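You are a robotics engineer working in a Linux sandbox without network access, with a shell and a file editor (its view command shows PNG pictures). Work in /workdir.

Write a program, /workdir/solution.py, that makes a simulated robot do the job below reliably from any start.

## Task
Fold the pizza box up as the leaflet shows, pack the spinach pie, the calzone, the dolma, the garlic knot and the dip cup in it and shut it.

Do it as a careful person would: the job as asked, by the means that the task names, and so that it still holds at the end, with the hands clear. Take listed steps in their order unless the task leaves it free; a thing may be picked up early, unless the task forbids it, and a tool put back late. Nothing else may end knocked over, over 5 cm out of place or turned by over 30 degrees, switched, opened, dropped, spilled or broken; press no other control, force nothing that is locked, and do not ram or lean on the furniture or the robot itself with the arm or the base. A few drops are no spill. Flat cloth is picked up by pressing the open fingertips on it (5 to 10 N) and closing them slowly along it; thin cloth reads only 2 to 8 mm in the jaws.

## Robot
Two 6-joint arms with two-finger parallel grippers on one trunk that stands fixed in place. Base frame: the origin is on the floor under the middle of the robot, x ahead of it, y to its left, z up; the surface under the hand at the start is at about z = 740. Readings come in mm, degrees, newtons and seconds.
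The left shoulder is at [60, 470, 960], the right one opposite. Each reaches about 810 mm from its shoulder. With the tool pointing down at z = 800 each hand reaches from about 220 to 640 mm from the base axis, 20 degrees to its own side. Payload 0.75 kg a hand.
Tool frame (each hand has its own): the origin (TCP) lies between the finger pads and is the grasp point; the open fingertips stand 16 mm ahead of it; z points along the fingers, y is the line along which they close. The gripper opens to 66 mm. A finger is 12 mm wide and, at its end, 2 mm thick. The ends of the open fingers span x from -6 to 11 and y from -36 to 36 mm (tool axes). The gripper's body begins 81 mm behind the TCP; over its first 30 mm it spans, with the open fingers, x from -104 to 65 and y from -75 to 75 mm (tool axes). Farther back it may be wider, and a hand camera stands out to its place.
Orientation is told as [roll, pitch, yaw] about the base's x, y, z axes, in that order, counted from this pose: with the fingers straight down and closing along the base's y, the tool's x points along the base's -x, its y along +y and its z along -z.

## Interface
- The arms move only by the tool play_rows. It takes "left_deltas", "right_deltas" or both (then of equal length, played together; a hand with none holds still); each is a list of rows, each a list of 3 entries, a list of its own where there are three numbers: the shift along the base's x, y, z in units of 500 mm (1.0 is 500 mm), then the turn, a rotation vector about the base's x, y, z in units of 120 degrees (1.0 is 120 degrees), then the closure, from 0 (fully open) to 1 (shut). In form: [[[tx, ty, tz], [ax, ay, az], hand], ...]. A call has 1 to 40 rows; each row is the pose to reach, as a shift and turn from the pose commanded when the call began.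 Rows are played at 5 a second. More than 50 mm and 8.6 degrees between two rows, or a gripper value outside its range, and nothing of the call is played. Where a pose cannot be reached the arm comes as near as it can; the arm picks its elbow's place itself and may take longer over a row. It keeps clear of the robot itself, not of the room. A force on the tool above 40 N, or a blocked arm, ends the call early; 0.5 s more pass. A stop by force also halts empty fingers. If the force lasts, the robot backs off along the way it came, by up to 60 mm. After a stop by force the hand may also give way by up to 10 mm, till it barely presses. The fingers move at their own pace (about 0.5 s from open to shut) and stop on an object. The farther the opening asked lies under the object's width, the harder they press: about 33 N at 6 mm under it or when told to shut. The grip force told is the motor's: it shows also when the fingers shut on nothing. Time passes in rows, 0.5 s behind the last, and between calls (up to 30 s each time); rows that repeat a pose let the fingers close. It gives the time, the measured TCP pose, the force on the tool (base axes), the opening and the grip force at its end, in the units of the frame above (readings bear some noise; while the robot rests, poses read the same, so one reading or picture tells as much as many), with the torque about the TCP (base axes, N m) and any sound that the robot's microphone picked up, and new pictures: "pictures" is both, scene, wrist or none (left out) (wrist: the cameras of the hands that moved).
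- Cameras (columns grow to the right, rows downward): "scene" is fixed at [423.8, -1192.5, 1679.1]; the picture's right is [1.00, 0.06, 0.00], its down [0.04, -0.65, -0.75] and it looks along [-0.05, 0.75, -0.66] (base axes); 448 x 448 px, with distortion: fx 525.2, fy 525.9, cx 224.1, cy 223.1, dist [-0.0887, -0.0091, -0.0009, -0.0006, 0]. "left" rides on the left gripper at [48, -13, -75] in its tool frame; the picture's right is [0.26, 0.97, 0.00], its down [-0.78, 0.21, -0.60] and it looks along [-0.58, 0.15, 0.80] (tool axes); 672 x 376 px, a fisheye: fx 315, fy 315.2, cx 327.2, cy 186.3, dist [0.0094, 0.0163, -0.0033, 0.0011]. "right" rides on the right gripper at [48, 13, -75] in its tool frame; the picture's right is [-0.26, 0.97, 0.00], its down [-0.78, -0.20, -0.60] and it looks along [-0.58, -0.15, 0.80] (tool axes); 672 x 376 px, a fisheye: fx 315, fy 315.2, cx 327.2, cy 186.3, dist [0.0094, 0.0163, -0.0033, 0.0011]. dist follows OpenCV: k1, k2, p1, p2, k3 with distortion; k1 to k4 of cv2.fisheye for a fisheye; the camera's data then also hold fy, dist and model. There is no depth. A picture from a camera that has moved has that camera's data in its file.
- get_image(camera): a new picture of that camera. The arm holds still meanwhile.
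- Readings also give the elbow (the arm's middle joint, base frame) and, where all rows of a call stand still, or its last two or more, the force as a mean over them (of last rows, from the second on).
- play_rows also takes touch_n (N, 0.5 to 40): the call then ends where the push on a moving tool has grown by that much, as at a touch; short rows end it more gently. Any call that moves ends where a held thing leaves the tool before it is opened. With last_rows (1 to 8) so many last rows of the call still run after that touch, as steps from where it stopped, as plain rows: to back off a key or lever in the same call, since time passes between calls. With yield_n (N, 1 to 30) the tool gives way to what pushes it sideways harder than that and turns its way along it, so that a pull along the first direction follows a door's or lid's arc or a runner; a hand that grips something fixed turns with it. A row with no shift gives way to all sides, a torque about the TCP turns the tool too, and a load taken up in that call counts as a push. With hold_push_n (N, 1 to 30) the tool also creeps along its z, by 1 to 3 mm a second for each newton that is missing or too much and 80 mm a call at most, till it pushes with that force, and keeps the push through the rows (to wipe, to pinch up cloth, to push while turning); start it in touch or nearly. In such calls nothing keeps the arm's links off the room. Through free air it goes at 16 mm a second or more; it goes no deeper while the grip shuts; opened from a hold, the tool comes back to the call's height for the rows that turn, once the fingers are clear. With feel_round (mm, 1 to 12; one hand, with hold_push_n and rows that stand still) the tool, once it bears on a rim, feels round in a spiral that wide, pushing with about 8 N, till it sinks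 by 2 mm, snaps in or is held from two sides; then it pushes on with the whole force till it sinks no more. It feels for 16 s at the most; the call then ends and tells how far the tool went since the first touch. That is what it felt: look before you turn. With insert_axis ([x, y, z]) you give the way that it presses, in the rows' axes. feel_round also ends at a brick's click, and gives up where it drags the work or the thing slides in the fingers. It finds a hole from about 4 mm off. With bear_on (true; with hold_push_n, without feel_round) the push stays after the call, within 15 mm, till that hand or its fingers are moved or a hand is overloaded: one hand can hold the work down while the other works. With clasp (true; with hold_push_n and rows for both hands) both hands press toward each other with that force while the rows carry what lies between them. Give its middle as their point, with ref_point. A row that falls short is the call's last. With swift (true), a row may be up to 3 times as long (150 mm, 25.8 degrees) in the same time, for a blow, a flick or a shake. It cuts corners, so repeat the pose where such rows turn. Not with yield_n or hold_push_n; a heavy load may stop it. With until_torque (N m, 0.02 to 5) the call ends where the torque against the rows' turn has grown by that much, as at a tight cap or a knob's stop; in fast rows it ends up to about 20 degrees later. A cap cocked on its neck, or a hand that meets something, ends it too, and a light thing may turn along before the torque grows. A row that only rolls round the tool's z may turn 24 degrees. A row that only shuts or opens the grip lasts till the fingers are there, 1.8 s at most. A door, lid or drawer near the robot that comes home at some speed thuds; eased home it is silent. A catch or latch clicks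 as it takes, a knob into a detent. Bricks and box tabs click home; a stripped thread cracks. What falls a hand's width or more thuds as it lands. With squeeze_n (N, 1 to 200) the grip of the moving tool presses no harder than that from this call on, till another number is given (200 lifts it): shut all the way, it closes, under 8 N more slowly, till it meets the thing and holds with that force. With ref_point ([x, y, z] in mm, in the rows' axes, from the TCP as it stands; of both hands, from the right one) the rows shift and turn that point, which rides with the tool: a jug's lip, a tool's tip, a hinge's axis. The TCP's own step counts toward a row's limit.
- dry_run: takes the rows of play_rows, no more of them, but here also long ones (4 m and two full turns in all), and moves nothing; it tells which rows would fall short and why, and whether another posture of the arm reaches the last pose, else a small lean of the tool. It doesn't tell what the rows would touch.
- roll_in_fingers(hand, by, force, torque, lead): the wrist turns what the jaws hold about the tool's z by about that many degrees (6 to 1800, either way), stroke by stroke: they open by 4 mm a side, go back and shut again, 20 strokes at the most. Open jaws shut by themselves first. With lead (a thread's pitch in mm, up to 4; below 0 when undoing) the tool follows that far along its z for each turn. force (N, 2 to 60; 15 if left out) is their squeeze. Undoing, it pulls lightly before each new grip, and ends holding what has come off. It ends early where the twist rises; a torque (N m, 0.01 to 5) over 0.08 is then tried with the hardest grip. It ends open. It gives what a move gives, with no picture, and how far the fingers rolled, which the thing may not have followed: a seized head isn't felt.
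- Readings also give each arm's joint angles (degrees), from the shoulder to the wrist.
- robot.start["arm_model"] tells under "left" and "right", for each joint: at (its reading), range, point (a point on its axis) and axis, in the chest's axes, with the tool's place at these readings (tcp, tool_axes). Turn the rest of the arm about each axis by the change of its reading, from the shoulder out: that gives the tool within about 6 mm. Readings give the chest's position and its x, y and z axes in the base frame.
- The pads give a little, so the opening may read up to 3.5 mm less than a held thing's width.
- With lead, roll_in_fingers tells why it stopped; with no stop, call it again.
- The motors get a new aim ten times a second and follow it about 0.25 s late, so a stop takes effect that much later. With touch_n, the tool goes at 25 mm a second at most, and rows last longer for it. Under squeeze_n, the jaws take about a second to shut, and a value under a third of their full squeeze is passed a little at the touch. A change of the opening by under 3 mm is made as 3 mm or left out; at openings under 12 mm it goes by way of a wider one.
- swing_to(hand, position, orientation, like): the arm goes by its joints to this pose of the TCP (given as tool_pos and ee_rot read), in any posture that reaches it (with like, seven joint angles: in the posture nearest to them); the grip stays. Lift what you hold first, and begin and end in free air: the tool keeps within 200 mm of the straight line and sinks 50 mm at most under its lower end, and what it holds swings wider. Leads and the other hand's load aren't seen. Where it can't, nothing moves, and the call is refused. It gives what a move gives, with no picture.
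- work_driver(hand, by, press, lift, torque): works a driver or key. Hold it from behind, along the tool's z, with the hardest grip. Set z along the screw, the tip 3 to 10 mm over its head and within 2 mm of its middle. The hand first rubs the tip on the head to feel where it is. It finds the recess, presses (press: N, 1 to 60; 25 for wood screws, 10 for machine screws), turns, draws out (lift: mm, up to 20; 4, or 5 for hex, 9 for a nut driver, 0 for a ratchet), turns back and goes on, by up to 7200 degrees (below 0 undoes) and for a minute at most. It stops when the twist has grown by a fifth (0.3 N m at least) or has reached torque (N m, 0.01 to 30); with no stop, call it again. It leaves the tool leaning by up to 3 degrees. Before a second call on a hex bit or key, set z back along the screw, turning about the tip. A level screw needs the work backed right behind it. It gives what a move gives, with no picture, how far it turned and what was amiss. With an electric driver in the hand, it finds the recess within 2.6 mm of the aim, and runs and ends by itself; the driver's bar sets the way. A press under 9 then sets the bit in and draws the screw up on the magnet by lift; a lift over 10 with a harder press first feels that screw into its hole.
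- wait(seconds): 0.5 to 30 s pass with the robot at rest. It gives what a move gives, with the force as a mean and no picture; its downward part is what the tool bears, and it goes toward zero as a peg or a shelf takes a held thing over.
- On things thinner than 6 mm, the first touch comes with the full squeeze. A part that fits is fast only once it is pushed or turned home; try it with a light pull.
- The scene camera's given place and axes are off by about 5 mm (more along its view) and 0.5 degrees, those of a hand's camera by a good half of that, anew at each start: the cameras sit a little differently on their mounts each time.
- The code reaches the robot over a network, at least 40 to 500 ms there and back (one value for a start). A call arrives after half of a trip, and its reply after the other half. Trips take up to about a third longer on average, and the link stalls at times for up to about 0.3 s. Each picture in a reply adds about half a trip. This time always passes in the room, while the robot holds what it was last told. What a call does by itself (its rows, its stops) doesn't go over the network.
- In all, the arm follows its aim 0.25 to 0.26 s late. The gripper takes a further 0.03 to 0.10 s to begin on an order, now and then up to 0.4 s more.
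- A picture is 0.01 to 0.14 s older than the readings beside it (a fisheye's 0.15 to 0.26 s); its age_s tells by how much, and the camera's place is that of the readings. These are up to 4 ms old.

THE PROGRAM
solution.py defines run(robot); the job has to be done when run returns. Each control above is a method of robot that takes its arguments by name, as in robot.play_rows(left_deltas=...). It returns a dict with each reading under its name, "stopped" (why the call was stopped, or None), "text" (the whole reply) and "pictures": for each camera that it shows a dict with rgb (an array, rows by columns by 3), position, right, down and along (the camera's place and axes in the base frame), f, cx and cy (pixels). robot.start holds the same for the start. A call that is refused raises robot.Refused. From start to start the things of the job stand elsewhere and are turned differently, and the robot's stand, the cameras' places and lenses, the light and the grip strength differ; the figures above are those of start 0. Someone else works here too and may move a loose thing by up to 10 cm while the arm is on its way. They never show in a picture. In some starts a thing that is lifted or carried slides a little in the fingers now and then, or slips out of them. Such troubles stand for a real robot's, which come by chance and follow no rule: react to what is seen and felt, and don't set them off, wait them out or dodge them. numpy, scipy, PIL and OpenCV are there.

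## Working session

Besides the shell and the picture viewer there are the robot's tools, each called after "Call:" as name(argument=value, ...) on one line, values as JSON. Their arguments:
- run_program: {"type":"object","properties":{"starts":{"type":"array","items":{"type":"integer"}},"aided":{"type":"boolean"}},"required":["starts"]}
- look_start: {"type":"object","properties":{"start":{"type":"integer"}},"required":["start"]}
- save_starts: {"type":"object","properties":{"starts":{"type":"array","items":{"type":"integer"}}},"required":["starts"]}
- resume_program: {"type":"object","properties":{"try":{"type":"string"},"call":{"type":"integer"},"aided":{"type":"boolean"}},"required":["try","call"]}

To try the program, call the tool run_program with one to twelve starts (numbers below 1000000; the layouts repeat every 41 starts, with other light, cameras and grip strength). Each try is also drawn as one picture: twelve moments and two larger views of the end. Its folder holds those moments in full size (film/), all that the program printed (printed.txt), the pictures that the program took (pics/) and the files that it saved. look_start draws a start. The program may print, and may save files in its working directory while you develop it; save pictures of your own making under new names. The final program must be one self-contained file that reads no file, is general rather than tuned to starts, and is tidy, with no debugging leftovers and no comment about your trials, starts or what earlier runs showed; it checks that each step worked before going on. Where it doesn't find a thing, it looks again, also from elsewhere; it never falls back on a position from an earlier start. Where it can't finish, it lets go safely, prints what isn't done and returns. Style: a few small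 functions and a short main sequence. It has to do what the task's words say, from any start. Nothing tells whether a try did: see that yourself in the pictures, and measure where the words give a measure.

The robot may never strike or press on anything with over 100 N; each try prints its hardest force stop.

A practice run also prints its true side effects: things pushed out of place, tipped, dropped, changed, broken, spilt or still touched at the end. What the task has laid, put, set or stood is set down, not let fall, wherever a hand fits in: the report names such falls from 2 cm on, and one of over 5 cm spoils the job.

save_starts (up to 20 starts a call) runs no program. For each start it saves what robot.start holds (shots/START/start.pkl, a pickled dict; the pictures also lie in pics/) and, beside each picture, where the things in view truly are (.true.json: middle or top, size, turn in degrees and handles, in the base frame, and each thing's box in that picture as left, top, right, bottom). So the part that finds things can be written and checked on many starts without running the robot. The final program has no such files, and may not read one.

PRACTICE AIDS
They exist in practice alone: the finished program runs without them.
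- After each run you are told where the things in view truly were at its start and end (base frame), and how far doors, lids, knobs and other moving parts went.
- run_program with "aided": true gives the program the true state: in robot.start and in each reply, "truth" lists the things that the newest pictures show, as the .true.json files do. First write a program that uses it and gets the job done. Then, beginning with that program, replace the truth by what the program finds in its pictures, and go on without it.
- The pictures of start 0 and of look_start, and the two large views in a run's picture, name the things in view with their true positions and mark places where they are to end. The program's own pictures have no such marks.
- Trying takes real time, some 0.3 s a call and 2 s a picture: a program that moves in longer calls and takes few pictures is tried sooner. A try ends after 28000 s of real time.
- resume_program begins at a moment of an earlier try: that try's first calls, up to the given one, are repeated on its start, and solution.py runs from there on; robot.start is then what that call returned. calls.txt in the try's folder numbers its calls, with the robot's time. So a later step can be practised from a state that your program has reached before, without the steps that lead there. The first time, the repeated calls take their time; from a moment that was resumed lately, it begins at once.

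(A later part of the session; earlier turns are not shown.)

```bash
cd /workdir && ls && wc -l src/*.py && diff -r src_081 src | head -150
```

```text
dev
final_081.py
pics
runs
shots
solution.py
src
src_065
src_071
src_074
src_080
src_081
start0
   55 src/a_head.py
  108 src/b_arm.py
   70 src/c_view.py
   87 src/d_box.py
  172 src/e_fit.py
  121 src/e_food.py
  175 src/f_move.py
  157 src/g_job.py
   55 src/h_room.py
  220 src/i_food.py
  343 src/j_fold.py
   95 src/k_shut.py
   78 src/l_main.py
   12 src/z_run.py
 1748 total
diff -r src_081/g_job.py src/g_job.py
32a33
>         self.drawn = set()    # foods that have been drawn aside to make room for a grip
diff -r src_081/i_food.py src/i_food.py
3a4
> THINNEST = 13    # what the jaws read at the least on a food, should that stand on edge
120c121
<         return abs(arm.width - KINDS[name].width) < 10
---
>         return THINNEST < gripped < KINDS[name].width + 10 and arm.width > gripped - 9
131a133
>     gripped = arm.width
169a172,185
> def draw_out(job, name):
>     """Draw a food that lies too close to something into the open, with the shut fingertips resting lightly on it."""
>     hands, room, spot = job.table, Room(job, name), np.r_[job.foods[name][:2], 0]
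>     path = max((np.linspace(spot, spot + 40 * turn(angle * Z)[0], 9) for angle in range(0, 360, 20)),
>                key=lambda path: sum(room.around(point[None]) for point in path))
>     arm, other = job.arms if spot[1] > 0 else job.arms[::-1]
>     R = hands.leaned(arm, spot + 55 * Z, hand(-90 * arm.side))
>     job.stand(hands, other, ASIDE)
>     hands.travel(arm, Way(spot + 55 * Z, R, 0))
>     hands.move(arm, *[Way(point + 55 * Z, R) for point in [spot] * 15 + [*path]], hold=2, hold_push_n=1)
>     arm.halt()
>     hands.move(arm, above(hands.goal(arm), 50))
> 
> 
173,174c189,195
<     if not move_food(job, name, box_targets(job, name), 5) and not set_aside(job, name):
<         job.fallen.discard(name)    # if it is in the box and no hand fits in, it stays as it lies
---
>     if move_food(job, name, box_targets(job, name), 5) or set_aside(job, name):
>         return
>     if name in job.drawn and in_box(job.box, name, job.foods[name], 4):
>         job.fallen.discard(name)    # no hand fits in, so it stays as it lies
>     else:
>         job.drawn.add(name)
>         draw_out(job, name)
```

```bash
cd /workdir && cat src/i_food.py src/l_main.py src/z_run.py
```

```text
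# ---------------------------------------------------------------- moving the foods

SQUEEZE = 4    # soft food keeps a dent from about 7 N on
THINNEST = 13    # what the jaws read at the least on a food, should that stand on edge
CARRY = 72    # how high a food is lifted: over the walls, even if it has slid down in the fingers
# Where each food goes in the box (x, y, yaw), in the order of packing; here y is always toward the robot's left.
SLOTS = {'dolma': (50, -38, 90), 'dip cup': (-47, -32, 0), 'garlic knot': (9, -38, 0),
         'spinach pie': (42, 37, 0), 'calzone': (-35, 38, 0)}
# How far the hand may lean along its jaws and across them, the most upright first.
LEANS = sorted(product((0, 10, -10, 20, -20, 30, -30), (0, 6, -6, 12, -12)), key=lambda a: abs(a[0]) + 4 * abs(a[1]))
Target = namedtuple('Target', 'cost pose z')
Transfer = namedtuple('Transfer', 'cost arm pick put target')


def packed(job, name):
    return name not in job.fallen and in_box(job.box, name, job.foods[name], 4)


def box_targets(job, name):
    """Places in the box, the nearer to the food's own slot the better."""
    x, y, yaw = SLOTS[name]
    slot, (origin, axes) = np.array([x, y * job.mirror - 1, 0]), job.box.frame()
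    fine, coarse = (grid(steps, steps).reshape(-1, 3) for steps in (range(-6, 7, 3), range(-64, 65, 8)))
    targets = [Target(np.linalg.norm(spot - slot) + 20 * (twist % 180 > 0),
                      np.r_[(origin + axes @ spot)[:2], job.box.pose[2] + yaw + twist], 4)
               for spot in [*(slot + fine), *coarse] for twist in (0, 90, 180, 270)]
    return [target for target in targets if in_box(job.box, name, target.pose)]


def table_targets(job, name, busy):
    """Places on the table outside the busy area, the nearer to the food and to easy reach the better."""
    spare = cv2.distanceTransform(np.uint8(job.ground & ~busy), cv2.DIST_L2, 5) * MAP_STEP
    size = np.linalg.norm(footprint(name, NONE), axis=1).max()
    spots = MAP[::4, ::4][(spare > size + 12)[::4, ::4]]
    return [Target(np.linalg.norm(spot[:2] - job.foods[name][:2]) / 20 + abs(spot[0] - 400) / 12 + abs(spot[1]) / 20,
                   np.r_[spot[:2], yaw], 1) for spot in spots if 260 < spot[0] < 600 for yaw in (0, 90, 180, 270)]


def plan_transfer(job, name, targets, margin):
    """The best arm, grip and target for a food: upright, within reach, and with `margin` mm round food and fingers."""
    kind, pose, room = KINDS[name], job.foods[name], Room(job, name)
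    floor, best = 3 * in_box(job.box, name, pose, 20), Transfer(np.inf, *[None] * 4)
    corners = footprint(name, NONE)
    outline = np.vstack([*np.linspace(corners, np.roll(corners, 1, 0), 6), NONE])

    def tight(points, wanted):
        clear = room.around(points)
        return np.inf if clear < 1 else 3 * max(wanted - clear, 0)

    def grip(place, z, R, gap):
        return Way(np.array([*place[:2], z + kind.level]) + kind.depth * R[:, 2], R, min(kind.width + gap, OPEN))

    def reaches(arm, way):
        return all(arm.solve(way.tip + rise * Z, way.R)[1] > 2 for rise in (0, CARRY + 4))

    targets = [t._replace(cost=t.cost + tight(outline @ turn(t.pose[2] * Z).T + [*t.pose[:2], 10], margin))
               for t in targets]
    targets = sorted((t for t in targets if t.cost < np.inf), key=lambda t: t.cost)
    round_food = len(kind.turns) == 1
    twists = range(0, 360, 30) if round_food else (0, 180)
    for (lean, tilt), twist, arm in product(LEANS, twists, job.arms):
        cost, R = abs(lean) / 2 + 2 * abs(tilt), hand(0, lean, tilt)
        pick = grip(pose, floor, turn((pose[2] + twist) * Z) @ R, 18)
        if not targets or cost + targets[0].cost >= best.cost or not reaches(arm, pick):
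            continue
        if any(bar[:2] == (name, arm) and angle_between(bar[2], pick.R) < 15 for bar in job.barred):
            continue
        if room.around(hand_points(pick)) < 3:
            pick = pick._replace(opening=kind.width + 9)
            cost += 10
        cost += tight(hand_points(pick), 8) + abs(arm.solve(*pick[:2])[0][5]) / 100
        for target in targets[:400]:
            if cost + target.cost >= best.cost:
                break
            put = grip(target.pose, target.z, turn((target.pose[2] + twist * (not round_food)) * Z) @ R, 8)
            total = cost + target.cost + tight(hand_points(put), margin)
            if total < best.cost and reaches(arm, put):
                best = Transfer(total, arm, pick, put, target)
    return best if best.arm else None


def look_closely(job, name, arm, way):
    """Look at a food from a waypoint just above it; tells how far it is from where it was thought to be."""
    way = way._replace(R=job.table.leaned(arm, way.tip, way.R))
    view = View(job.table.travel(arm, way, height=CARRY + 10, hold=2, pictures='wrist')['pictures'][arm.name], arm)
    before, others = job.foods[name], {other: pose for other, pose in job.foods.items() if other != name}
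    pose, score = examine(name, [view], job.box, others, before, 20)
    if score < FAINT:
        job.seek_foods([name])
        return np.inf
    job.foods[name] = pose
    return np.linalg.norm(pose[:2] - before[:2])


def drawn_back(way):
    return Way(way.tip - 75 * way.R[:, 2], way.R, OPEN)


def approach(job, name, targets, margin):
    """Bring a hand over a food, planning anew while that is not where it was seen last. None if no grip will do."""
    looked = None
    for _ in range(10):
        plan = plan_transfer(job, name, targets, margin)
        if plan is None:
            return None
        if plan.arm is looked:
            if look_closely(job, name, plan.arm, plan.pick._replace(tip=plan.pick.tip + 32 * Z)) < 7:
                return plan
            looked = None
        else:
            job.stand(job.table, next(arm for arm in job.arms if arm is not plan.arm), ASIDE)
            looked = plan.arm if look_closely(job, name, plan.arm, drawn_back(plan.pick)) < 12 else None
    raise Trouble(f'the {name} is not where it was seen')


def carry(job, name, plan):
    """Take a food, set it down at its target and let go; tells whether it stayed in the fingers all the way."""
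    hands, arm, pick, put = job.table, plan.arm, plan.pick, plan.put

    def holding():
        return THINNEST < gripped < KINDS[name].width + 10 and arm.width > gripped - 9

    def release(way):
        hands.move(arm, way._replace(opening=max(way.opening, arm.width + 8)), hold=3, squeeze_n=200)
        hands.move(arm, above(way, CARRY), step=15)

    job.confirm_box()
    hands.move(arm, pick, step=8, hold=2)
    if arm.adrift:
        job.barred.append((name, arm, pick.R))
        return False
    hands.move(arm, pick._replace(opening=0), hold=8, squeeze_n=SQUEEZE)
    gripped = arm.width
    if not holding():
        release(pick)
        return False
    try:
        hands.move(arm, above(pick, 10), above(pick, CARRY), step=10, carrying=True)
        hands.travel(arm, *[above(put, rise) for rise in (CARRY, CARRY, 60, 48, 36, 28)], height=CARRY, carrying=True)
        job.confirm_box()
        hands.move(arm, above(put, 0), step=5, hold=2, carrying=True)
    except Trouble:
        if holding():
            hands.travel(arm, above(pick, 15), height=CARRY + 10)
            hands.move(arm, above(pick, 0), step=5, hold=2)
            release(pick)
            raise
    if not holding():
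        hands.move(arm, hands.goal(arm)._replace(opening=put.opening), squeeze_n=200)
        job.fallen.add(name)
        return False
    release(put)
    job.foods[name] = plan.target.pose
    job.fallen.discard(name)
    return True


def move_food(job, name, targets, margin):
    """Bring a food to the best of the targets, and see where it has ended up. False if none can be reached."""
    plan = approach(job, name, targets, margin)
    if plan and carry(job, name, plan):
        look_closely(job, name, plan.arm, drawn_back(plan.put))
    elif plan:
        job.seek_foods([name])
    return plan is not None


def set_aside(job, name):
    return move_food(job, name, table_targets(job, name, busy_area(job)), 20)


def draw_out(job, name):
    """Draw a food that lies too close to something into the open, with the shut fingertips resting lightly on it."""
    hands, room, spot = job.table, Room(job, name), np.r_[job.foods[name][:2], 0]
    path = max((np.linspace(spot, spot + 40 * turn(angle * Z)[0], 9) for angle in range(0, 360, 20)),
               key=lambda path: sum(room.around(point[None]) for point in path))
    arm, other = job.arms if spot[1] > 0 else job.arms[::-1]
    R = hands.leaned(arm, spot + 55 * Z, hand(-90 * arm.side))
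    job.stand(hands, other, ASIDE)
    hands.travel(arm, Way(spot + 55 * Z, R, 0))
    hands.move(arm, *[Way(point + 55 * Z, R) for point in [spot] * 15 + [*path]], hold=2, hold_push_n=1)
    arm.halt()
    hands.move(arm, above(hands.goal(arm), 50))


def pack(job, name):
    """Put a food in the box, by way of the table if no grip serves both ends."""
    bring(job, CENTRAL, ROUGHLY)
    if move_food(job, name, box_targets(job, name), 5) or set_aside(job, name):
        return
    if name in job.drawn and in_box(job.box, name, job.foods[name], 4):
        job.fallen.discard(name)    # no hand fits in, so it stays as it lies
    else:
        job.drawn.add(name)
        draw_out(job, name)
        job.seek_foods([name])


def busy_area(job):
    """The part of the table that the box crosses on its way to the work places, and that the hands need there."""
    areas, box = [np.array([(170, -325, 0), (560, -325, 0), (560, 390, 0), (170, 390, 0)])], deepcopy(job.box)
    for box.pose in np.linspace(job.box.pose, pose_at(job, OUTER), 12):
        areas += box.faces()
    return cv2.dilate(charted(areas), np.ones((5, 5))) > 0


def in_the_way(job):
    busy = busy_area(job)
    return [name for name, pose in job.foods.items()
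            if not packed(job, name) and sample(busy, on_map(footprint(name, pose))).any()]


def clear_table(job):
    """Set the foods that lie in the way aside."""
    for _ in range(10):
        names = sorted(in_the_way(job), key=lambda name: -abs(job.foods[name][1]))
        if not any(set_aside(job, name) for name in names):
            return


# ---------------------------------------------------------------- the job

# what: for the report; act: does it; done: tells whether it is done; moves: the creases that it may change.
Step = namedtuple('Step', 'what act done moves')


def stages():
    """The leaflet's steps in their order, in groups that are checked together."""
    def standing(name):
        return Step(f'fold the {name} up', lambda job: fold_up(job, name),
                    lambda job: job.box.angle[name] >= FOLDS[name].least, [name, *ears_of(name)])

    def ear(name):
        return Step(f'fold the {name} in', lambda job: fold_ear(job, name),
                    lambda job: name in job.felt and job.box.angle[name] > 60, [name])

    def food(name):
        return Step(f'pack the {name}', lambda job: pack(job, name), lambda job: packed(job, name), [])

    return [[Step('bring the blank within reach', measure_arms, lambda job: job.measured, [])],
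            [standing('near side'), standing('far side')],
            [ear('near back ear'), ear('far back ear'), ear('near front ear'), ear('far front ear')],
            [Step('roll the front wall in', fold_front, lambda job: job.felt.issuperset(FRONT), FRONT)],
            [standing('far wing'), standing('flap'), standing('near wing')],
            [food(name) for name in SLOTS],
            [Step('shut the lid', shut, lambda job: lid_angle(job) > 174, ['back wall', 'lid', 'flap'])]]


def measure_arms(job):
    """Lay the blank at the work place and look at it from the postures that the work needs."""
    bring(job, OUTER)
    job.locate(poses=CLOSE, learn=True)
    job.measured = True


def attempt(job, step):
    """Do a step and look at what has come of it."""
    try:
        step.act(job)
    except Trouble as trouble:
        print(f'{step.what}: {trouble}')
        let_go(job)
    try:
        job.locate(step.moves)
    except Trouble:
        let_go(job)
        job.locate(step.moves)


def achieve(job, stage, tries=5):
    """Do the first step that is not done and look at the result, till all of the stage is done."""
    tried = []
    while step := next((step for step in stage if not step.done(job)), None):
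        if tried.count(step) == tries:
            raise Trouble(f'could not {step.what} in {tries} tries')
        tried.append(step)
        attempt(job, step)


def let_go(job):
    """Open the fingers a little and draw both hands back along themselves."""
    for arm in job.arms:
        tip, R = arm.goal
        if tip[2] < 80:
            clear = job.table.held_back(arm, tip - 45 * R[:, 2], R, np.inf)
            with suppress(Trouble):
                job.table.move(arm, Way(tip, R, arm.width + 8), Way(tip, R), clear, step=8, squeeze_n=200)


def stand_clear(job):
    try:
        let_go(job)
        for arm in job.arms:
            job.stand(job.table, arm, ASIDE)
    except (Trouble, job.robot.Refused) as trouble:
        print(f'The hands could not be drawn back fully: {trouble}.')


def run(robot):
    job, left = None, stages()
    try:
        job = survey(robot, robot.start)
        while left:
            achieve(job, left[0])
            del left[0]
    except (Trouble, robot.Refused) as trouble:
        print(f'Stopped: {trouble}.')
        print('Not done:', ', '.join(step.what for stage in left for step in stage if not (job and step.done(job))))
    if job:
        stand_clear(job)
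```

```bash
cd /workdir && cat src/j_fold.py
```

```text
# ---------------------------------------------------------------- sliding the box

# Where the middle of the box is brought to, so that the arms reach the work. It stays `apron` from the table's near
# edge, as a fingertip has to stand beside the panel that it lifts; further out, it goes `toward` the arm that holds it.
Place = namedtuple('Place', 'x y apron toward', defaults=(50, 0))
OUTER, OUTER_FOR_LID = Place(400, 135, 160, -1), Place(400, 135, 146, 1)
INNER, CENTRAL = Place(355, 135), Place(396, 30)
CLOSELY, ROUGHLY = (7, 15, 2.5), (9, 20, 3.5)    # how near to such a place will do, in x, y and yaw
LOST_MOTION = 8    # by this much the box stays behind the fingers that drag it


def pose_at(job, place):
    shift = max(job.edge + place.apron - place.x, 0)
    return np.array([place.x + shift, place.y + shift * place.toward, 0])


def come_down(job, hands, arm, way):
    """Travel to a waypoint at the box, making sure from above that the box is still there."""
    high = np.array([*way.tip[:2], 80])
    hands.travel(arm, Way(high, hands.leaned(arm, high, way.R), way.opening))
    job.confirm_box()
    hands.move(arm, way)


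def press(job, hands, arm, x, y, R, force, opening=0):
    """Set the fingertips on the card and bear on it."""
    R = hands.leaned(arm, np.array([x, y, 4]), R)
    come_down(job, hands, arm, Way([x, y, 20], R, opening))
    hands.move(arm, Way([x, y, 9], R), Way([x, y, 4], R, None, -force * Z), step=5, hold=2)
    job.confirm_box()


def pinch_wall(job, hands, arm, grip):
    """Take hold of the finished front wall."""
    come_down(job, hands, arm, Way(grip.tip + 30 * Z, grip.R, 30))
    job.confirm_box()
    hands.move(arm, Way(grip.tip, grip.R), step=10, hold=1)
    hands.move(arm, Way(grip.tip, grip.R, 0), hold=4, squeeze_n=200)
    if not 5 < arm.width < 16:
        raise Trouble('the front wall is not between the fingers')


def riding(pose, point):
    """Where a point of the box is when that lies at a pose."""
    return np.array([*pose[:2], 0]) + turn(pose[2] * Z) @ point


def drag_by_card(job, arm, poses, ys):
    """Bear on the flat card at the handiest spot; gives the waypoints that slide it through the poses, and let go."""
    hands, room, R, options = job.table, Room(job), hand(-90 * arm.side, 0, 10 * arm.side), []
    for x, y in product((0, 35, -35, 70, -70), ys):
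        tips = [riding(pose, [x, y, 4]) for pose in poses]
        tips.append(tips[-1] + unit(tips[-1] - tips[0]) * min(LOST_MOTION, np.linalg.norm(tips[-1] - tips[0])))
        ways = [Way(tip, hands.leaned(arm, tip, R), 0) for tip in tips]
        lean = max(angle_between(way.R, R) for way in ways)
        cramped = max(20 - room.around(hand_points(ways[0])), 0)
        options.append((lean + abs(x) / 10 + abs(y - ys[0]) / 10 + 3 * cramped, ways))
    ways = min(options, key=lambda option: option[0])[1]
    press(job, hands, arm, *ways[0].tip[:2], ways[0].R, 10)
    slide = [b._replace(force=3.5 * unit(b.tip - a.tip) - 10 * Z) for a, b in zip(ways, ways[1:])]
    return slide, [ways[-1]._replace(force=-2 * Z)] * 3 + [above(ways[-1], 25)]


def drag_by_wall(job, arm, poses):
    """The same with a grip on the front wall, for when foods lie on the floor."""
    for lean in (0, -10, 10, -20, -30, -40):
        ways = [Way(riding(pose, [0, 93.2, 36]), turn(pose[2] * Z) @ hand(0, lean), 0) for pose in poses]
        if all(arm.solve(way.tip + 30 * Z, way.R)[1] > 2 for way in ways):
            break
    pinch_wall(job, job.table, arm, ways[0])
    slide = [b._replace(force=2 * unit(b.tip - a.tip) - 2 * Z) for a, b in zip(ways, ways[1:])]
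    return slide + slide[-1:], [ways[-1]._replace(opening=20)] * 3 + [above(ways[-1], 30)]


def drag(job, place):
    """Slide the box to a place and square it, with one hand at its front and one on its lid."""
    poses = np.linspace(job.box.pose, pose_at(job, place), 9)
    if job.contents():
        front = drag_by_wall(job, job.front, poses)
    else:
        front = drag_by_card(job, job.front, poses, (50, 20, 75))
    rear = drag_by_card(job, job.rear, poses, (-230, -270, -300))
    moved = deepcopy(job.box)
    moved.pose = poses[-1]
    job.move_box(moved)
    job.table.move_both({job.front: front[0], job.rear: rear[0]}, step=8, hold=2)
    job.table.move_both({job.front: front[1], job.rear: rear[1]})


def bring(job, place, near=CLOSELY):
    """Have the box lie square at a place, with nothing in the way."""
    for _ in range(4):
        clear_table(job)
        if (abs(job.box.pose - pose_at(job, place)) < near).all():
            return
        drag(job, place)
        job.locate()


# ---------------------------------------------------------------- folding

# worker: 1 for the front arm; hold: where the other hand bears down (x, y, yaw, lean, opening); spot: where along
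# the crease it works; length: of the panel; moment (N mm) that bends the crease; push against the edge that lets
# the finger lift it; uplift: the share of that push with which the finger is held up, as an arm sinks when it pushes
# away from itself; bend: how far the panel is bent over so as to spring back to `rest`; least: the angle that will do.
Fold = namedtuple('Fold', 'place worker hold spot length moment push uplift bend rest least', defaults=[None] * 3)
FOLDS = {
    'near side': Fold(OUTER, 1, (25, -30, 90, -33, OPEN), 5, 49.2, 250, 14, .15, 151, 90, 86),
    'far side': Fold(INNER, 1, (-25, -30, 90, -33, OPEN), 5, 49.2, 250, 14, 0, 151, 90, 86),
    'inner wall': Fold(INNER, 1, (0, -45, -90, -25, 0), 0, 45.7, 230, 14, 0),
    'far wing': Fold(INNER, -1, (-35, -230, -90, 33, 56), -255, 39.5, 230, 16, .05, 156, 95, 87),
    'flap': Fold(INNER, -1, (0, -190, -90, 28, 56), 0, 40, 220, 16, .1, 98, 62, 48),
    'near wing': Fold(OUTER_FOR_LID, -1, (27, -230, -90, 35, 50), -255, 39.5, 230, 16, .25, 156, 95, 87)}
SPRING_BACK = .65    # the share of a further bend that stays


class Crease:
    """Folds one panel up from the table with one fingertip, while the other hand holds the box down."""

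    RAISING = (0, 0, 6, 14, 23), (32, 38)    # the angles by which the edge is raised: as far as needed, and further

    def __init__(self, job, name):
        self.job, self.hands, self.fold, self.out = job, job.hands, FOLDS[name], PANELS[name].out
        self.worker, self.holder = job.arms[::self.fold.worker]
        self.sideways = abs(self.out[0]) * self.fold.worker * Y    # along the crease, away from the other hand
        self.root = self.out * (self.out @ PANELS[name].hinge) + self.fold.spot * abs(np.cross(Z, self.out))
        self.length, self.lift = self.fold.length, self.fold.moment / self.fold.length

    def axes(self, outward, sideways=0):
        return hand(-90 * abs(self.out[0]), *(outward * self.out + sideways * self.sideways)[:2])

    def way(self, r, z, R, opening, force=NONE):
        return by_finger(self.root + r * self.out + z * Z, R, self.out, opening, force)

    def force(self, angle, inward, onward):
        (c, s), uplift = cos_sin(angle), self.fold.uplift * min(angle / 16, 1)
        return onward * (c * Z - s * self.out) - inward * (c * self.out + (s - uplift) * Z)

    def on_edge(self, angle):
        """The fingertip against the panel's edge, lifting it."""
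        force = self.force(angle, self.fold.push, min(angle / 16, 1) * self.lift)
        return self.way(*(self.length * np.array(cos_sin(angle))), self.axes(8), 58, force)

    def on_face(self, angle, opening, r, share=1):
        """The fingertip on the panel's outer face, bending it further."""
        c, s = cos_sin(angle)
        onward = self.lift * (.9 + angle / 300) + np.clip((angle - 130) / 2, 0, 8 * (self.length > 45))
        force = share * self.force(angle, 0, onward)
        return self.way(r * c + 1.5 * s, r * s + 1.5 - 1.5 * c, self.axes(11, 12), opening, force)

    def move(self, *ways, **options):
        self.hands.move_against(self.worker, self.holder, *ways, **options)

    def slipped(self, by=20):
        return self.hands.miss(self.worker) @ self.out < -by

    def hold_down(self):
        x, y, yaw, lean, opening = self.fold.hold
        press(self.job, self.hands, self.holder, x, y, hand(yaw, 0, lean), 20, opening)

    def seat(self, R, opening, r, uplift=0):
        """Set the finger on the table, push it against the panel's edge, and take that as the true place."""
        height = np.clip(self.hands.goal(self.worker).tip[2], 20, 85)
        self.hands.travel(self.worker, self.way(self.length + 6, 20, R, opening), height=height)
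        self.move(self.way(self.length + 6, 8, R, opening), step=8)
        self.move(self.way(self.length + 6, 0, R, opening, -7 * Z), step=3, hold=1)
        self.move(self.way(r, 0, R, opening, self.fold.push * (uplift * Z - self.out) - 4.5 * Z), hold=2)
        if not self.slipped(11):
            self.root = self.root + np.clip(self.hands.miss(self.worker), -6, 6)

    def raise_edge(self):
        """Lift the edge by friction, far enough for a fingertip to get under it; anew if the finger slips off early."""
        for _ in range(3):
            self.seat(self.axes(8), 58, self.length)
            for angles in self.RAISING:
                if held := not self.slipped():
                    self.move(*map(self.on_edge, angles), step=12, hold=1)
            self.move(self.way(self.length + 9, .7 * angles[-1], self.axes(8), 58), step=8)
            if held:
                return
        raise Trouble('the finger slips off the edge')

    def sweep(self, bend):
        """Get under the raised edge and carry the panel over."""
        R, L, ways = self.axes(11, 12), self.length, []
        self.root = self.root + self.sideways * (30 if L > 45 else 10)
        self.seat(R, 60, L - 1, self.fold.uplift)
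        for a in (10, 15, *range(20, 90, 10)):
            c, s = cos_sin(a)
            force = self.force(a, self.fold.push * np.clip((70 - a) / 45, 0, 1), self.lift * (.9 + a / 300))
            ways.append(self.way(L * c + 1.5 * s - 1, np.clip(L * s - 7 - a / 15, 0, L - 16), R, 60, force))
        ways += [self.on_face(a, 20 if a > 90 else 40, L - 16) for a in (*np.arange(90, bend, 10), bend)]
        self.bend_over(ways, bend)

    def press_over(self, angle, bend):
        """Bend a panel that already stands, with shut fingers."""
        r = self.length - 14
        self.root = self.root + self.sideways * (30 if self.length > 45 else 0)
        self.hands.travel(self.worker, self.way(self.length + 6, r * cos_sin(angle)[1] - 5, self.axes(11, 12), 0))
        self.bend_over([self.on_face(a, 0, r, np.clip((a - angle + 10) / 40, 0, 1))
                        for a in (*np.arange(angle, bend, 10), bend)], bend)

    def bend_over(self, ways, bend):
        """Bend, give the crease time to set, and let it come back gently."""
        self.move(*ways, step=6, hold=1)
        self.hands.wait(15)
        back = [way._replace(force=.3 * way.force) for way in ways[::-1][:max(1, int(bend - 95) // 10)]]
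        self.move(*back, self.way(0, self.length + 25, ways[-1].R, ways[-1].opening), step=8)


def ears_of(name):
    return [ear for ear in CREASES if 'ear' in ear.split() and PANELS[ear].parent == name]


def fold_up(job, name):
    """Fold a side, a wing or the flap up, by the strokes that its present angle calls for."""
    fold = FOLDS[name]
    bring(job, fold.place)
    crease, angle = Crease(job, name), job.box.angle[name]
    bend, short = job.bent.get(name, fold.bend), fold.rest - angle
    if name in job.bent and short < 15:
        bend = min(bend + short / SPRING_BACK, 166)
    crease.hold_down()
    if angle < 8:
        crease.raise_edge()
    if angle < 45:
        crease.sweep(bend)
    else:
        crease.press_over(angle, bend)
    job.bent[name], job.box.angle[name] = bend, fold.rest
    job.box.angle.update(dict.fromkeys(ears_of(name), -35))    # bent over, a side pushes its ears outward


def fold_ear(job, name):
    """Pinch an ear of a standing side and swing it into the box."""
    bring(job, INNER)
    hands, arm = job.hands, job.front
    sx, sy = np.sign(PANELS[name].hinge[:2])
    height, start, bend, rest = 35, max(job.box.angle[name], -30), (148 if sy > 0 else 158), (88 if sy > 0 else 94)
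    root = np.array([sx * (92 + height * cos_sin(job.box.angle[PANELS[name].parent])[0]), sy * 93.3, height])

    def way(angle, opening, rise=0):
        tip = root + turn(sx * sy * angle * Z) @ [0, sy * 39, rise]
        return Way(tip, hands.leaned(arm, tip, hand(sx * sy * (max(angle, -10) - 90))), opening)

    press(job, hands, job.rear, 0, -40 if sy > 0 else -235, hand(-90, 0, -30), 15)
    hands.travel(arm, way(start, 53, 35))
    hands.move(arm, way(start, 53), way(start + 3, 33), way(start + 6, 16), step=10, hold=1)
    hands.move(arm, way(start + 10, 0), hold=4, squeeze_n=15)
    if arm.width > 1:
        hands.move(arm, *[way(a, 0) for a in (*np.arange(start + 20, bend, 15), bend)], hold=2)
        hands.wait(12)
        if arm.width > 1:
            job.felt.add(name)
        hands.move(arm, way(120, 0), way(100, 0), way(rest, 0))
        job.box.angle[name] = rest
    tip, R = hands.goal(arm)[:2]
    hands.move(arm, *[Way(tip, R, 16)] * 3, Way(tip + 45 * Z, hands.leaned(arm, tip + 45 * Z, R)), squeeze_n=200)


def on_inner_wall(wall, top, inner, r):
    """A point on the inner wall's outer face at these crease angles, the wall's direction and its normal."""
    def heading(angle):
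        return np.array([0, *cos_sin(angle)])

    total = wall + top + inner
    point = np.array([0, 96.6, 1.5]) + 48.9 * heading(wall) + 6.8 * heading(wall + top) + r * heading(total)
    return point + 1.5 * heading(total - 90), heading(total), heading(total + 90)


class FrontCreases(Crease):
    """The inner wall's edge, which hangs on three creases that all give as it is raised."""

    RAISING = (0, 4, 9, 16, 24, 32, 40), (48, 56)

    def on_edge(self, angle):
        inner = min(.42 * angle, 14)
        point, along, normal = on_inner_wall(.4 * inner, angle - 1.4 * inner, inner, self.length)
        force = min(angle / 32, 1) * self.lift * normal - self.fold.push * along
        return self.way(point[1] - PANELS['inner wall'].hinge[1], point[2] - .5, self.axes(8), 58, force)


def roll_front(hands, arm):
    """Get under the raised edge, stand the front wall up and roll the inner wall over the ears."""
    def push(wall, top, inner, r, lean, force, opening=0, behind=None, drop=0):
        """One finger on the inner wall, r from its crease; the other may back the front wall at y = `behind`."""
        point, _, normal = on_inner_wall(wall, top, inner, r)
        point = point + [0, 2 * (wall + top + inner < 150), -drop]
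        if behind:
            opening = min((behind - point[1]) / cos_sin(lean)[0], 64)
        return by_finger(point, hand(0, 0, lean), -Y, opening, force * normal)

    hands.move(arm, *[Way([0, y, z], hand(0, 0, 32), 0) for y, z in ((212, 25), (210, .5), (196, .5))], step=8)
    hands.move(arm, *[push(*angles, 46, 32, 2.5, drop=12)
                      for angles in ((2, 17, 3), (12, 24, 6), (25, 28, 10), (42, 30, 12))], step=6)
    hands.move(arm, push(55, 32, 12, 34, 30, 3, 20), push(70, 36, 12, 34, 30, 3, 40), push(83, 42, 12, 34, 30, 3, 60),
               step=6, hold=1)
    hands.move(arm, push(87, 55, 13, 34, 28, 3.5, 57), push(87, 66, 14, 34, 26, 3.5, behind=109),
               push(88, 78, 14, 36, 24, 4.5, behind=104), step=4, hold=1)
    hands.move(arm, *[push(88, *row, 4.5, behind=99) for row in ((90, 16, 38, 20), (94, 30, 41, 12), (94, 45, 42, 6),
                                                                 (95, 62, 43, 4))], step=4, hold=1)
    hands.move(arm, by_finger([0, 72, 4], hand(0, 0, 4), -Y, 27, -7 * Z), step=3, hold=2)


def lock_front(hands, arm):
    """Squeeze the double wall and rock it till its tabs click into the floor, then press it home from above."""
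    R = hand(0, 0, -4)
    hands.move(arm, by_finger([0, 72, 4], R, -Y, 28), step=3, hold=1)
    hands.move(arm, *[by_finger([0, y, 4], R, -Y, 101 - y, 2 * Y) for y in (78, 84)], Way([0, 95, 4], R, 0, -4 * Z),
               step=2, hold=3)
    for lean in (-10, 8, -10, 8, -10):
        hands.move(arm, Way([0, 94, 5], hand(0, 0, lean), 0, -10 * Z), twist=3, hold=2)
        if lean < 0 and hands.clicks >= TABS:
            break
    hands.move(arm, Way([0, 93.2, 10], hand(0), 26), Way([0, 93.2, 75], hand(0)))
    hands.move(arm, Way([0, 91, 62], hand(60), 0), Way([0, 91, 53], hand(60)))
    hands.move(arm, Way([0, 91, 52], hand(60), 0, -22 * Z), hold=3)
    hands.move(arm, Way([0, 92, 52], hand(60)), Way([0, 92, 80], hand(60)))


FRONT, TABS = ('front wall', 'wall top', 'inner wall'), 2


def fold_front(job):
    """Stand the front wall up, roll its inner wall over the ears and lock that by its tabs."""
    bring(job, INNER)
    creases = FrontCreases(job, 'inner wall')
    hands, hands.clicks = creases.hands, job.clicks
    creases.hold_down()
    try:
        if on_inner_wall(*(job.box.angle[name] for name in FRONT), 46)[0][2] < 12:
            creases.raise_edge()
        else:
            hands.travel(job.front, Way([0, 215, 40], hand(0, 0, 32), 0))
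        job.box.angle.update(dict.fromkeys(FRONT, 90))
        roll_front(hands, job.front)
        lock_front(hands, job.front)
    finally:
        job.clicks = hands.clicks
        if job.clicks >= TABS:
            job.felt.update(FRONT)
```

```bash
cd /workdir && cat src/a_head.py src/b_arm.py src/f_move.py
```

```text
"""Fold a pizza box from its flat blank, pack five things in it and shut it.

Units are mm, degrees and newtons. All is planned in the table frame: the base frame raised to the table top
and, where the blank's front points to the right, mirrored, so that the front always lies toward +y. The
"front" arm stands on that side, the "rear" arm on the lid's. The box frame has its origin in the middle of the
box's floor, x toward the side that is far from the robot and y toward the front wall.
"""
import re
from collections import namedtuple
from contextlib import suppress
from copy import deepcopy
from itertools import product

import cv2
import numpy as np
from scipy.optimize import linear_sum_assignment
from scipy.spatial.transform import Rotation

X, Y, Z = np.eye(3)
NONE = np.zeros(3)
TABLE = 740 * Z
DOWN = np.diag([-1., 1, -1])    # the tool's axes with the fingers down, closing along y
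TIP = np.array([2.5, 0, 16])    # the middle between the fingertips, in the tool frame
OPEN = 66


class Trouble(Exception):
    """A step cannot go on as planned."""


def unit(v):
    return v / (np.linalg.norm(v, axis=-1, keepdims=True) + 1e-12)


def cos_sin(angle):
    return np.cos(np.radians(angle)), np.sin(np.radians(angle))


def turn(rotvec):
    return cv2.Rodrigues(np.radians(rotvec, dtype=float))[0]


def rotvec(R):
    return Rotation.from_matrix(R).as_rotvec(degrees=True)


def angle_between(Q, R):
    return np.linalg.norm(rotvec(R @ Q.T))


def hand(yaw, lean_x=0, lean_y=0):
    """The tool pointing down, turned by yaw, its upper end then leaned toward +x and +y."""
    return turn([-lean_y, lean_x, 0]) @ turn(yaw * Z) @ DOWN


# ---------------------------------------------------------------- arms

UPPER_ARM, FOREARM, WRIST_TO_TCP = np.array([59.5, 0, 300]), 300, 199.7
GIVE = np.array([.8, .2, .28, .7, .35, 1.])    # how far each joint gives, degrees per N m


class Arm:
    """One arm: its kinematics, where its readings are off, and how it trails its commands."""

    # Errors of the readings: joint zeros, shift of the base, joint flex under weight, camera's shift and turn.
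    SPREAD = np.array([3] * 6 + [7] * 3 + [.001, .3, .5, .5, .5, .001] + [4] * 3 + [.3] * 3)

    def __init__(self, side, mirror, reply):
        self.side, self.name = side, 'left' if side * mirror > 0 else 'right'
        self.flip = np.diag([1., mirror, 1])
        self.shoulder = np.array([60., 470 * side, 220])
        self.error = np.zeros(len(self.SPREAD))
        self.read(reply)
        self.opening = min(self.width, OPEN)
        self.halt()

    def read(self, reply):
        R = Rotation.from_euler('xyz', reply[self.name + '_ee_rot'], degrees=True).as_matrix() @ DOWN
        self.told = self.flip @ (reply[self.name + '_tool_pos'] - TABLE), self.flip @ R @ self.flip
        self.q = self.joints(*self.told)[0]
        self.width, self.posture = reply[self.name + '_width'], reply[self.name + '_joint angles']

    def halt(self):
        """Go on from where the arm has got to. Its command is then only guessed, till it is anchored."""
        self.goal, self.force, self.q_goal, self.heading = self.tip(), NONE, self.q, np.zeros(6)
        self.sent, self.adrift = self.chain(self.q - self.sag(self.q))[:2], True

    def joints(self, tcp, R):
        """The joint angles for a pose, and how far inside its limits the arm stays (negative: outside)."""
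        w = tcp - WRIST_TO_TCP * R[:, 2] - self.shoulder
        upper, crook = np.linalg.norm(UPPER_ARM), np.arctan2(UPPER_ARM[0], UPPER_ARM[2])
        bend = np.arccos(np.clip((w @ w - upper ** 2 - FOREARM ** 2) / (2 * upper * FOREARM), -1, 1))
        lift = np.arctan2(np.hypot(*w[:2]), w[2]) - np.arctan2(FOREARM * np.sin(bend), upper + FOREARM * np.cos(bend))
        q = np.degrees([np.arctan2(w[1], w[0]), lift - crook, bend + crook])
        W = (turn(q[0] * Z) @ turn((q[1] + q[2]) * Y)).T @ R
        q = np.r_[q, np.degrees([np.arctan2(W[1, 2], W[0, 2]), np.arccos(W[2, 2]), np.arctan2(W[2, 1], -W[2, 0])])]
        return q, min(upper + FOREARM - 6 - np.linalg.norm(w), 69.5 - q[1], 125 - q[4], q[4] - 8, 172 - abs(q[5]))

    def chain(self, q):
        """The tool's pose at these joint angles, each joint's axis, and a point on that axis."""
        p, R, axes, points = self.shoulder, np.eye(3), [], []
        for angle, axis, link in zip(q, (Z, Y, Y, Z, Y, Z), (NONE, UPPER_ARM, FOREARM * Z, NONE, NONE, NONE)):
            axes.append(R @ axis)
            points.append(p)
            R = R @ turn(angle * axis)
            p = p + R @ link
        return p + WRIST_TO_TCP * R[:, 2], R, np.array(axes), np.array(points)

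    def weight(self, q):
        """The torque (N m) that the links' weight puts on each joint."""
        _, R, axes, points = self.chain(q)
        middles = np.array([(points[1] + points[2]) / 2, (points[2] + points[3]) / 2, points[3] + 100 * R[:, 2]])
        borne = np.triu(np.tile([7.85, 6.87, 8.83], (3, 1)))[[0, 0, 1, 2, 2, 2]]
        lever = (borne @ middles - borne.sum(1, keepdims=True) * points) / 1000
        return lever[:, 0] * axes[:, 1] - lever[:, 1] * axes[:, 0]

    def sag(self, q):
        return self.weight(q) * [0, .11, .23, .1, .22, 0] + [0, .2, -.2, 0, -.08, 0]

    def true_pose(self, q, error):
        p, R = self.chain(q + error[:6] + error[9:15] * self.weight(q))[:2]
        return p + error[6:9], R

    def tip(self):
        p, R = self.true_pose(self.q, self.error)
        return p + R @ TIP, R

    def solve(self, tip, R):
        """The joint readings with which the fingertips are truly at a pose, and the room left to the limits."""
        q = self.joints(tip - R @ TIP - self.error[6:9], R)[0] - self.error[:6]
        q = q - self.error[9:15] * self.weight(q)
        room = self.joints(tip - R @ TIP - self.error[6:9], R)[1]
        return q, min(room, 69.5 - q[1], 125 - q[4], 172 - abs(q[5]))

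    def aim(self, tip, R, force):
        """The command that, against sag and friction, brings the fingertips to a pose and pushes there."""
        q, room = self.solve(tip, R)
        if room < 0:
            raise Trouble(f'the {self.name} arm does not reach {tip.round()}')
        self.heading, self.q_goal = np.clip(self.heading + (q - self.q_goal) / .08, -1, 1), q
        friction = self.weight(q) * [0, .07, .11, 0, 0, 0] + [.1, .25, .03, .15, .17, .15]
        axes, points = self.chain(q)[2:]
        push = np.cross(axes, tip - points) @ force / 1000
        return self.chain(q + GIVE * push - self.sag(q) + friction * self.heading)[:2]

    def camera(self, view, error):
        p, R = self.true_pose(view.q, error)
        return p + R @ (view.mount[0] + error[15:18]), R @ turn(error[18:]) @ view.mount[1]


class Tripod:
    """What carries the scene camera."""

    SPREAD = np.array([7] * 3 + [.6] * 3)
    name, q, told = 'scene', None, (NONE, np.eye(3))

    def __init__(self, mirror):
        self.flip, self.error = np.diag([1., mirror, 1]), np.zeros(6)

    def camera(self, view, error):
        return view.mount[0] + error[:3], turn(error[3:]) @ view.mount[1]


# ---------------------------------------------------------------- motion

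# A waypoint: the fingertips' place, the tool's axes, the opening (None: as it is) and the force to push with.
Way = namedtuple('Way', 'tip R opening force', defaults=(None, NONE))


def above(way, rise):
    return Way(way.tip + rise * Z, way.R)


def by_finger(point, R, side, opening, force=NONE):
    """The waypoint that puts the inner tip of one finger, the one toward `side`, on a point."""
    corner = [np.clip(-100 * R[2, 0], -6, 6), np.sign(R[:, 1] @ side) * opening / 2, 0]
    return Way(point - R @ corner, R, opening, force)


def between(start, end, count):
    """`count` even steps from one pose to another."""
    twist = rotvec(end[1] @ start[1].T)
    return [(start[0] + (end[0] - start[0]) * k, turn(twist * k) @ start[1]) for k in np.arange(1, count + 1) / count]


def steps_needed(start, end, mm, degrees):
    return int(max(np.linalg.norm(end[0] - start[0]) / mm, angle_between(start[1], end[1]) / degrees) + .9999)


class Hands:
    """Moves the arms by waypoints given in one frame."""

    def __init__(self, job, frame=(NONE, np.eye(3))):
        self.robot, self.arms, self.backdrop, (self.origin, self.axes) = job.robot, job.arms, job.backdrop, frame
        self.clicks = 0

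    def outward(self, tip, R):
        return self.origin + self.axes @ tip, self.axes @ R

    def inward(self, tip, R):
        return self.axes.T @ (tip - self.origin), self.axes.T @ R

    def goal(self, arm):
        return Way(*self.inward(*arm.goal), None, self.axes.T @ arm.force)

    def miss(self, arm):
        """How far the fingertips are from where they were sent."""
        return self.axes.T @ (arm.tip()[0] - arm.goal[0])

    def note(self, reply):
        for arm in self.arms:
            arm.read(reply)
        self.clicks += (reply.get('heard') or '').count('click')
        return reply

    def wait(self, seconds):
        self.note(self.robot.wait(seconds=seconds))

    def anchor(self, arm):
        """Rows count from the last command: make that known by giving it as an absolute pose, in free air."""
        p, R = arm.flip @ arm.sent[0] + TABLE, Rotation.from_matrix(arm.flip @ arm.sent[1] @ arm.flip @ DOWN)
        with suppress(self.robot.Refused):    # then it is tried again at the next halt
            self.note(self.robot.swing_to(hand=arm.name, position=p.tolist(), like=list(arm.posture),
                                          orientation=R.as_euler('xyz', degrees=True).tolist()))
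            arm.adrift = False

    def play(self, rows, carrying=False, **options):
        """Play rows of (TCP, axes, opening) for each arm, in as many calls as it takes."""
        while True:
            fine = {arm: [] for arm in rows}
            for row in zip(*rows.values()):
                last = [done[-1] if done else arm.sent for arm, done in fine.items()]
                count = max(1, *(steps_needed(a, b, 48, 8.4) for a, b in zip(last, row)))
                for done, a, b in zip(fine.values(), last, row):
                    done += [(*pose, b[2]) for pose in between(a, b, count)]
            total = len(next(iter(fine.values())))
            played, call = min(total, 40), dict(options, **({'pictures': 'none'} if total > 40 else {}))
            for arm, done in fine.items():
                call[arm.name + '_deltas'] = [
                    [(arm.flip @ (p - arm.sent[0]) / 500).tolist(),
                     (rotvec(arm.flip @ R @ arm.sent[1].T @ arm.flip) / 120).tolist(), float(1 - opening / OPEN)]
                    for p, R, opening in done[:played]]
                arm.sent = done[played - 1][:2]
            reply = self.note(self.robot.play_rows(**call))
            for arm in rows:
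                arm.adrift |= f'{arm.name} hand out of reach' in reply['text']
            if 'left the tool' in (reply['stopped'] or '') and not carrying:
                played = min(int(re.search(r'row (\d+)', reply['stopped'])[1]), total - 1)
                for arm in self.arms:    # any stop resets the commands of both hands
                    fine.setdefault(arm, [(*arm.sent, arm.opening)] * total)
                    arm.sent, arm.adrift = arm.told, True
            elif reply['stopped']:
                for arm in self.arms:
                    arm.halt()
                raise Trouble(reply['stopped'])
            if played == total:
                return reply
            rows = {arm: done[played:] for arm, done in fine.items()}

    def move_both(self, plans, step=25, twist=6, hold=0, **options):
        """Take each arm through its waypoints, in rows of at most `step` mm and `twist` degrees."""
        rows = {arm: [] for arm in plans}
        for ways in zip(*plans.values()):
            ends = [(*self.outward(way.tip, way.R), self.axes @ way.force) for way in ways]
            count = max(1, *(steps_needed(arm.goal, end, step, twist) for arm, end in zip(plans, ends)),
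                        *(int(np.linalg.norm(end[2] - arm.force) / 3 + .999) for arm, end in zip(plans, ends)))
            for arm, way, end in zip(plans, ways, ends):
                if way.opening is not None:
                    arm.opening = np.clip(way.opening, 0, OPEN)
                poses, forces = between(arm.goal, end, count), np.linspace(arm.force, end[2], count + 1)[1:]
                rows[arm] += [(*arm.aim(*pose, force), arm.opening) for pose, force in zip(poses, forces)]
                arm.goal, arm.force = end[:2], end[2]
        return self.play({arm: done + done[-1:] * hold for arm, done in rows.items()}, **options)

    def move(self, arm, *ways, **options):
        return self.move_both({arm: ways}, **options)

    def move_against(self, arm, holder, *ways, **options):
        """Move one arm while the other, which holds the box down, takes up a share of its push."""
        grip = self.goal(holder)
        holds = [grip._replace(force=grip.force * Z - .55 * way.force * (X + Y)) for way in ways]
        return self.move_both({arm: ways, holder: holds}, **options)

    def leaned(self, arm, tip, R):
        """R, leaned toward the arm's shoulder as far as the reach asks."""
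        p, Q = self.outward(tip, R)
        axis = unit(np.cross(Z, arm.shoulder - p))
        for angle in range(50):
            if arm.solve(p, turn(angle * axis) @ Q)[1] > 2:
                return self.axes.T @ turn(angle * axis) @ Q
        return R

    def is_clear(self, way):
        """Whether the open hand at a waypoint keeps off what stands behind the box."""
        return self.backdrop.around(hand_points(Way(*self.outward(way.tip, way.R), OPEN))) > 20

    def held_back(self, arm, tip, R, limit):
        """A waypoint within reach, and no further from the robot than x = `limit`."""
        tip = tip - max(self.outward(tip, R)[0][0] - limit, 0) * self.axes[0]
        return Way(tip, self.leaned(arm, tip, R))

    def swing(self, arm, start, end, limit):
        """Waypoints of a swing by the joints, at an even climb, that goes no further out than x = `limit`."""
        start, end = (self.held_back(arm, way.tip, way.R, limit) for way in (start, end))
        first, last = (arm.joints(p - R @ TIP, R)[0] for p, R in (self.outward(*way[:2]) for way in (start, end)))
        count, ways = int(max(abs(last - first).max() / 6, np.linalg.norm(end.tip - start.tip) / 35)) + 1, [start]
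        for k in np.arange(1, count + 1) / count:
            p, R = arm.chain(first + (last - first) * k)[:2]
            tip, R = self.inward(p + R @ TIP, R)
            tip[2] = start.tip[2] + (end.tip[2] - start.tip[2]) * k
            ways.append(self.held_back(arm, tip, R, limit))
        return ways

    def travel(self, arm, way, *onward, height=85, **options):
        """Ease off, rise to `height`, swing over clear of the backdrop, come down at a waypoint and go onward."""
        here, ways = self.goal(arm), []
        if arm.force.any():
            ways += [Way(here.tip + rise * Z, here.R) for rise in (0, 2, 6, 12)]
        start, end = (self.held_back(arm, np.r_[w.tip[:2], max(w.tip[2], height)], w.R, np.inf) for w in (here, way))
        if here.tip[2] < height - 12:
            ways.append(start)
        if arm.adrift:
            self.move(arm, *ways, start)
            self.anchor(arm)
            ways = []
        for limit in range(750, 340, -25):
            swing = self.swing(arm, start, end, limit)
            if height < CARRY or all(map(self.is_clear, swing)):
                break
        for step in [*swing, end]:
            if steps_needed((ways or [here])[-1], step, 1, 1) > 1:
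                ways.append(step._replace(opening=way.opening))
        reply = self.move(arm, *ways, way, *onward, step=35, twist=7.5, **options)
        if (arm.adrift or np.linalg.norm(self.miss(arm)) > 14) and 'out of reach' not in reply['text']:
            self.anchor(arm)
        return reply
```

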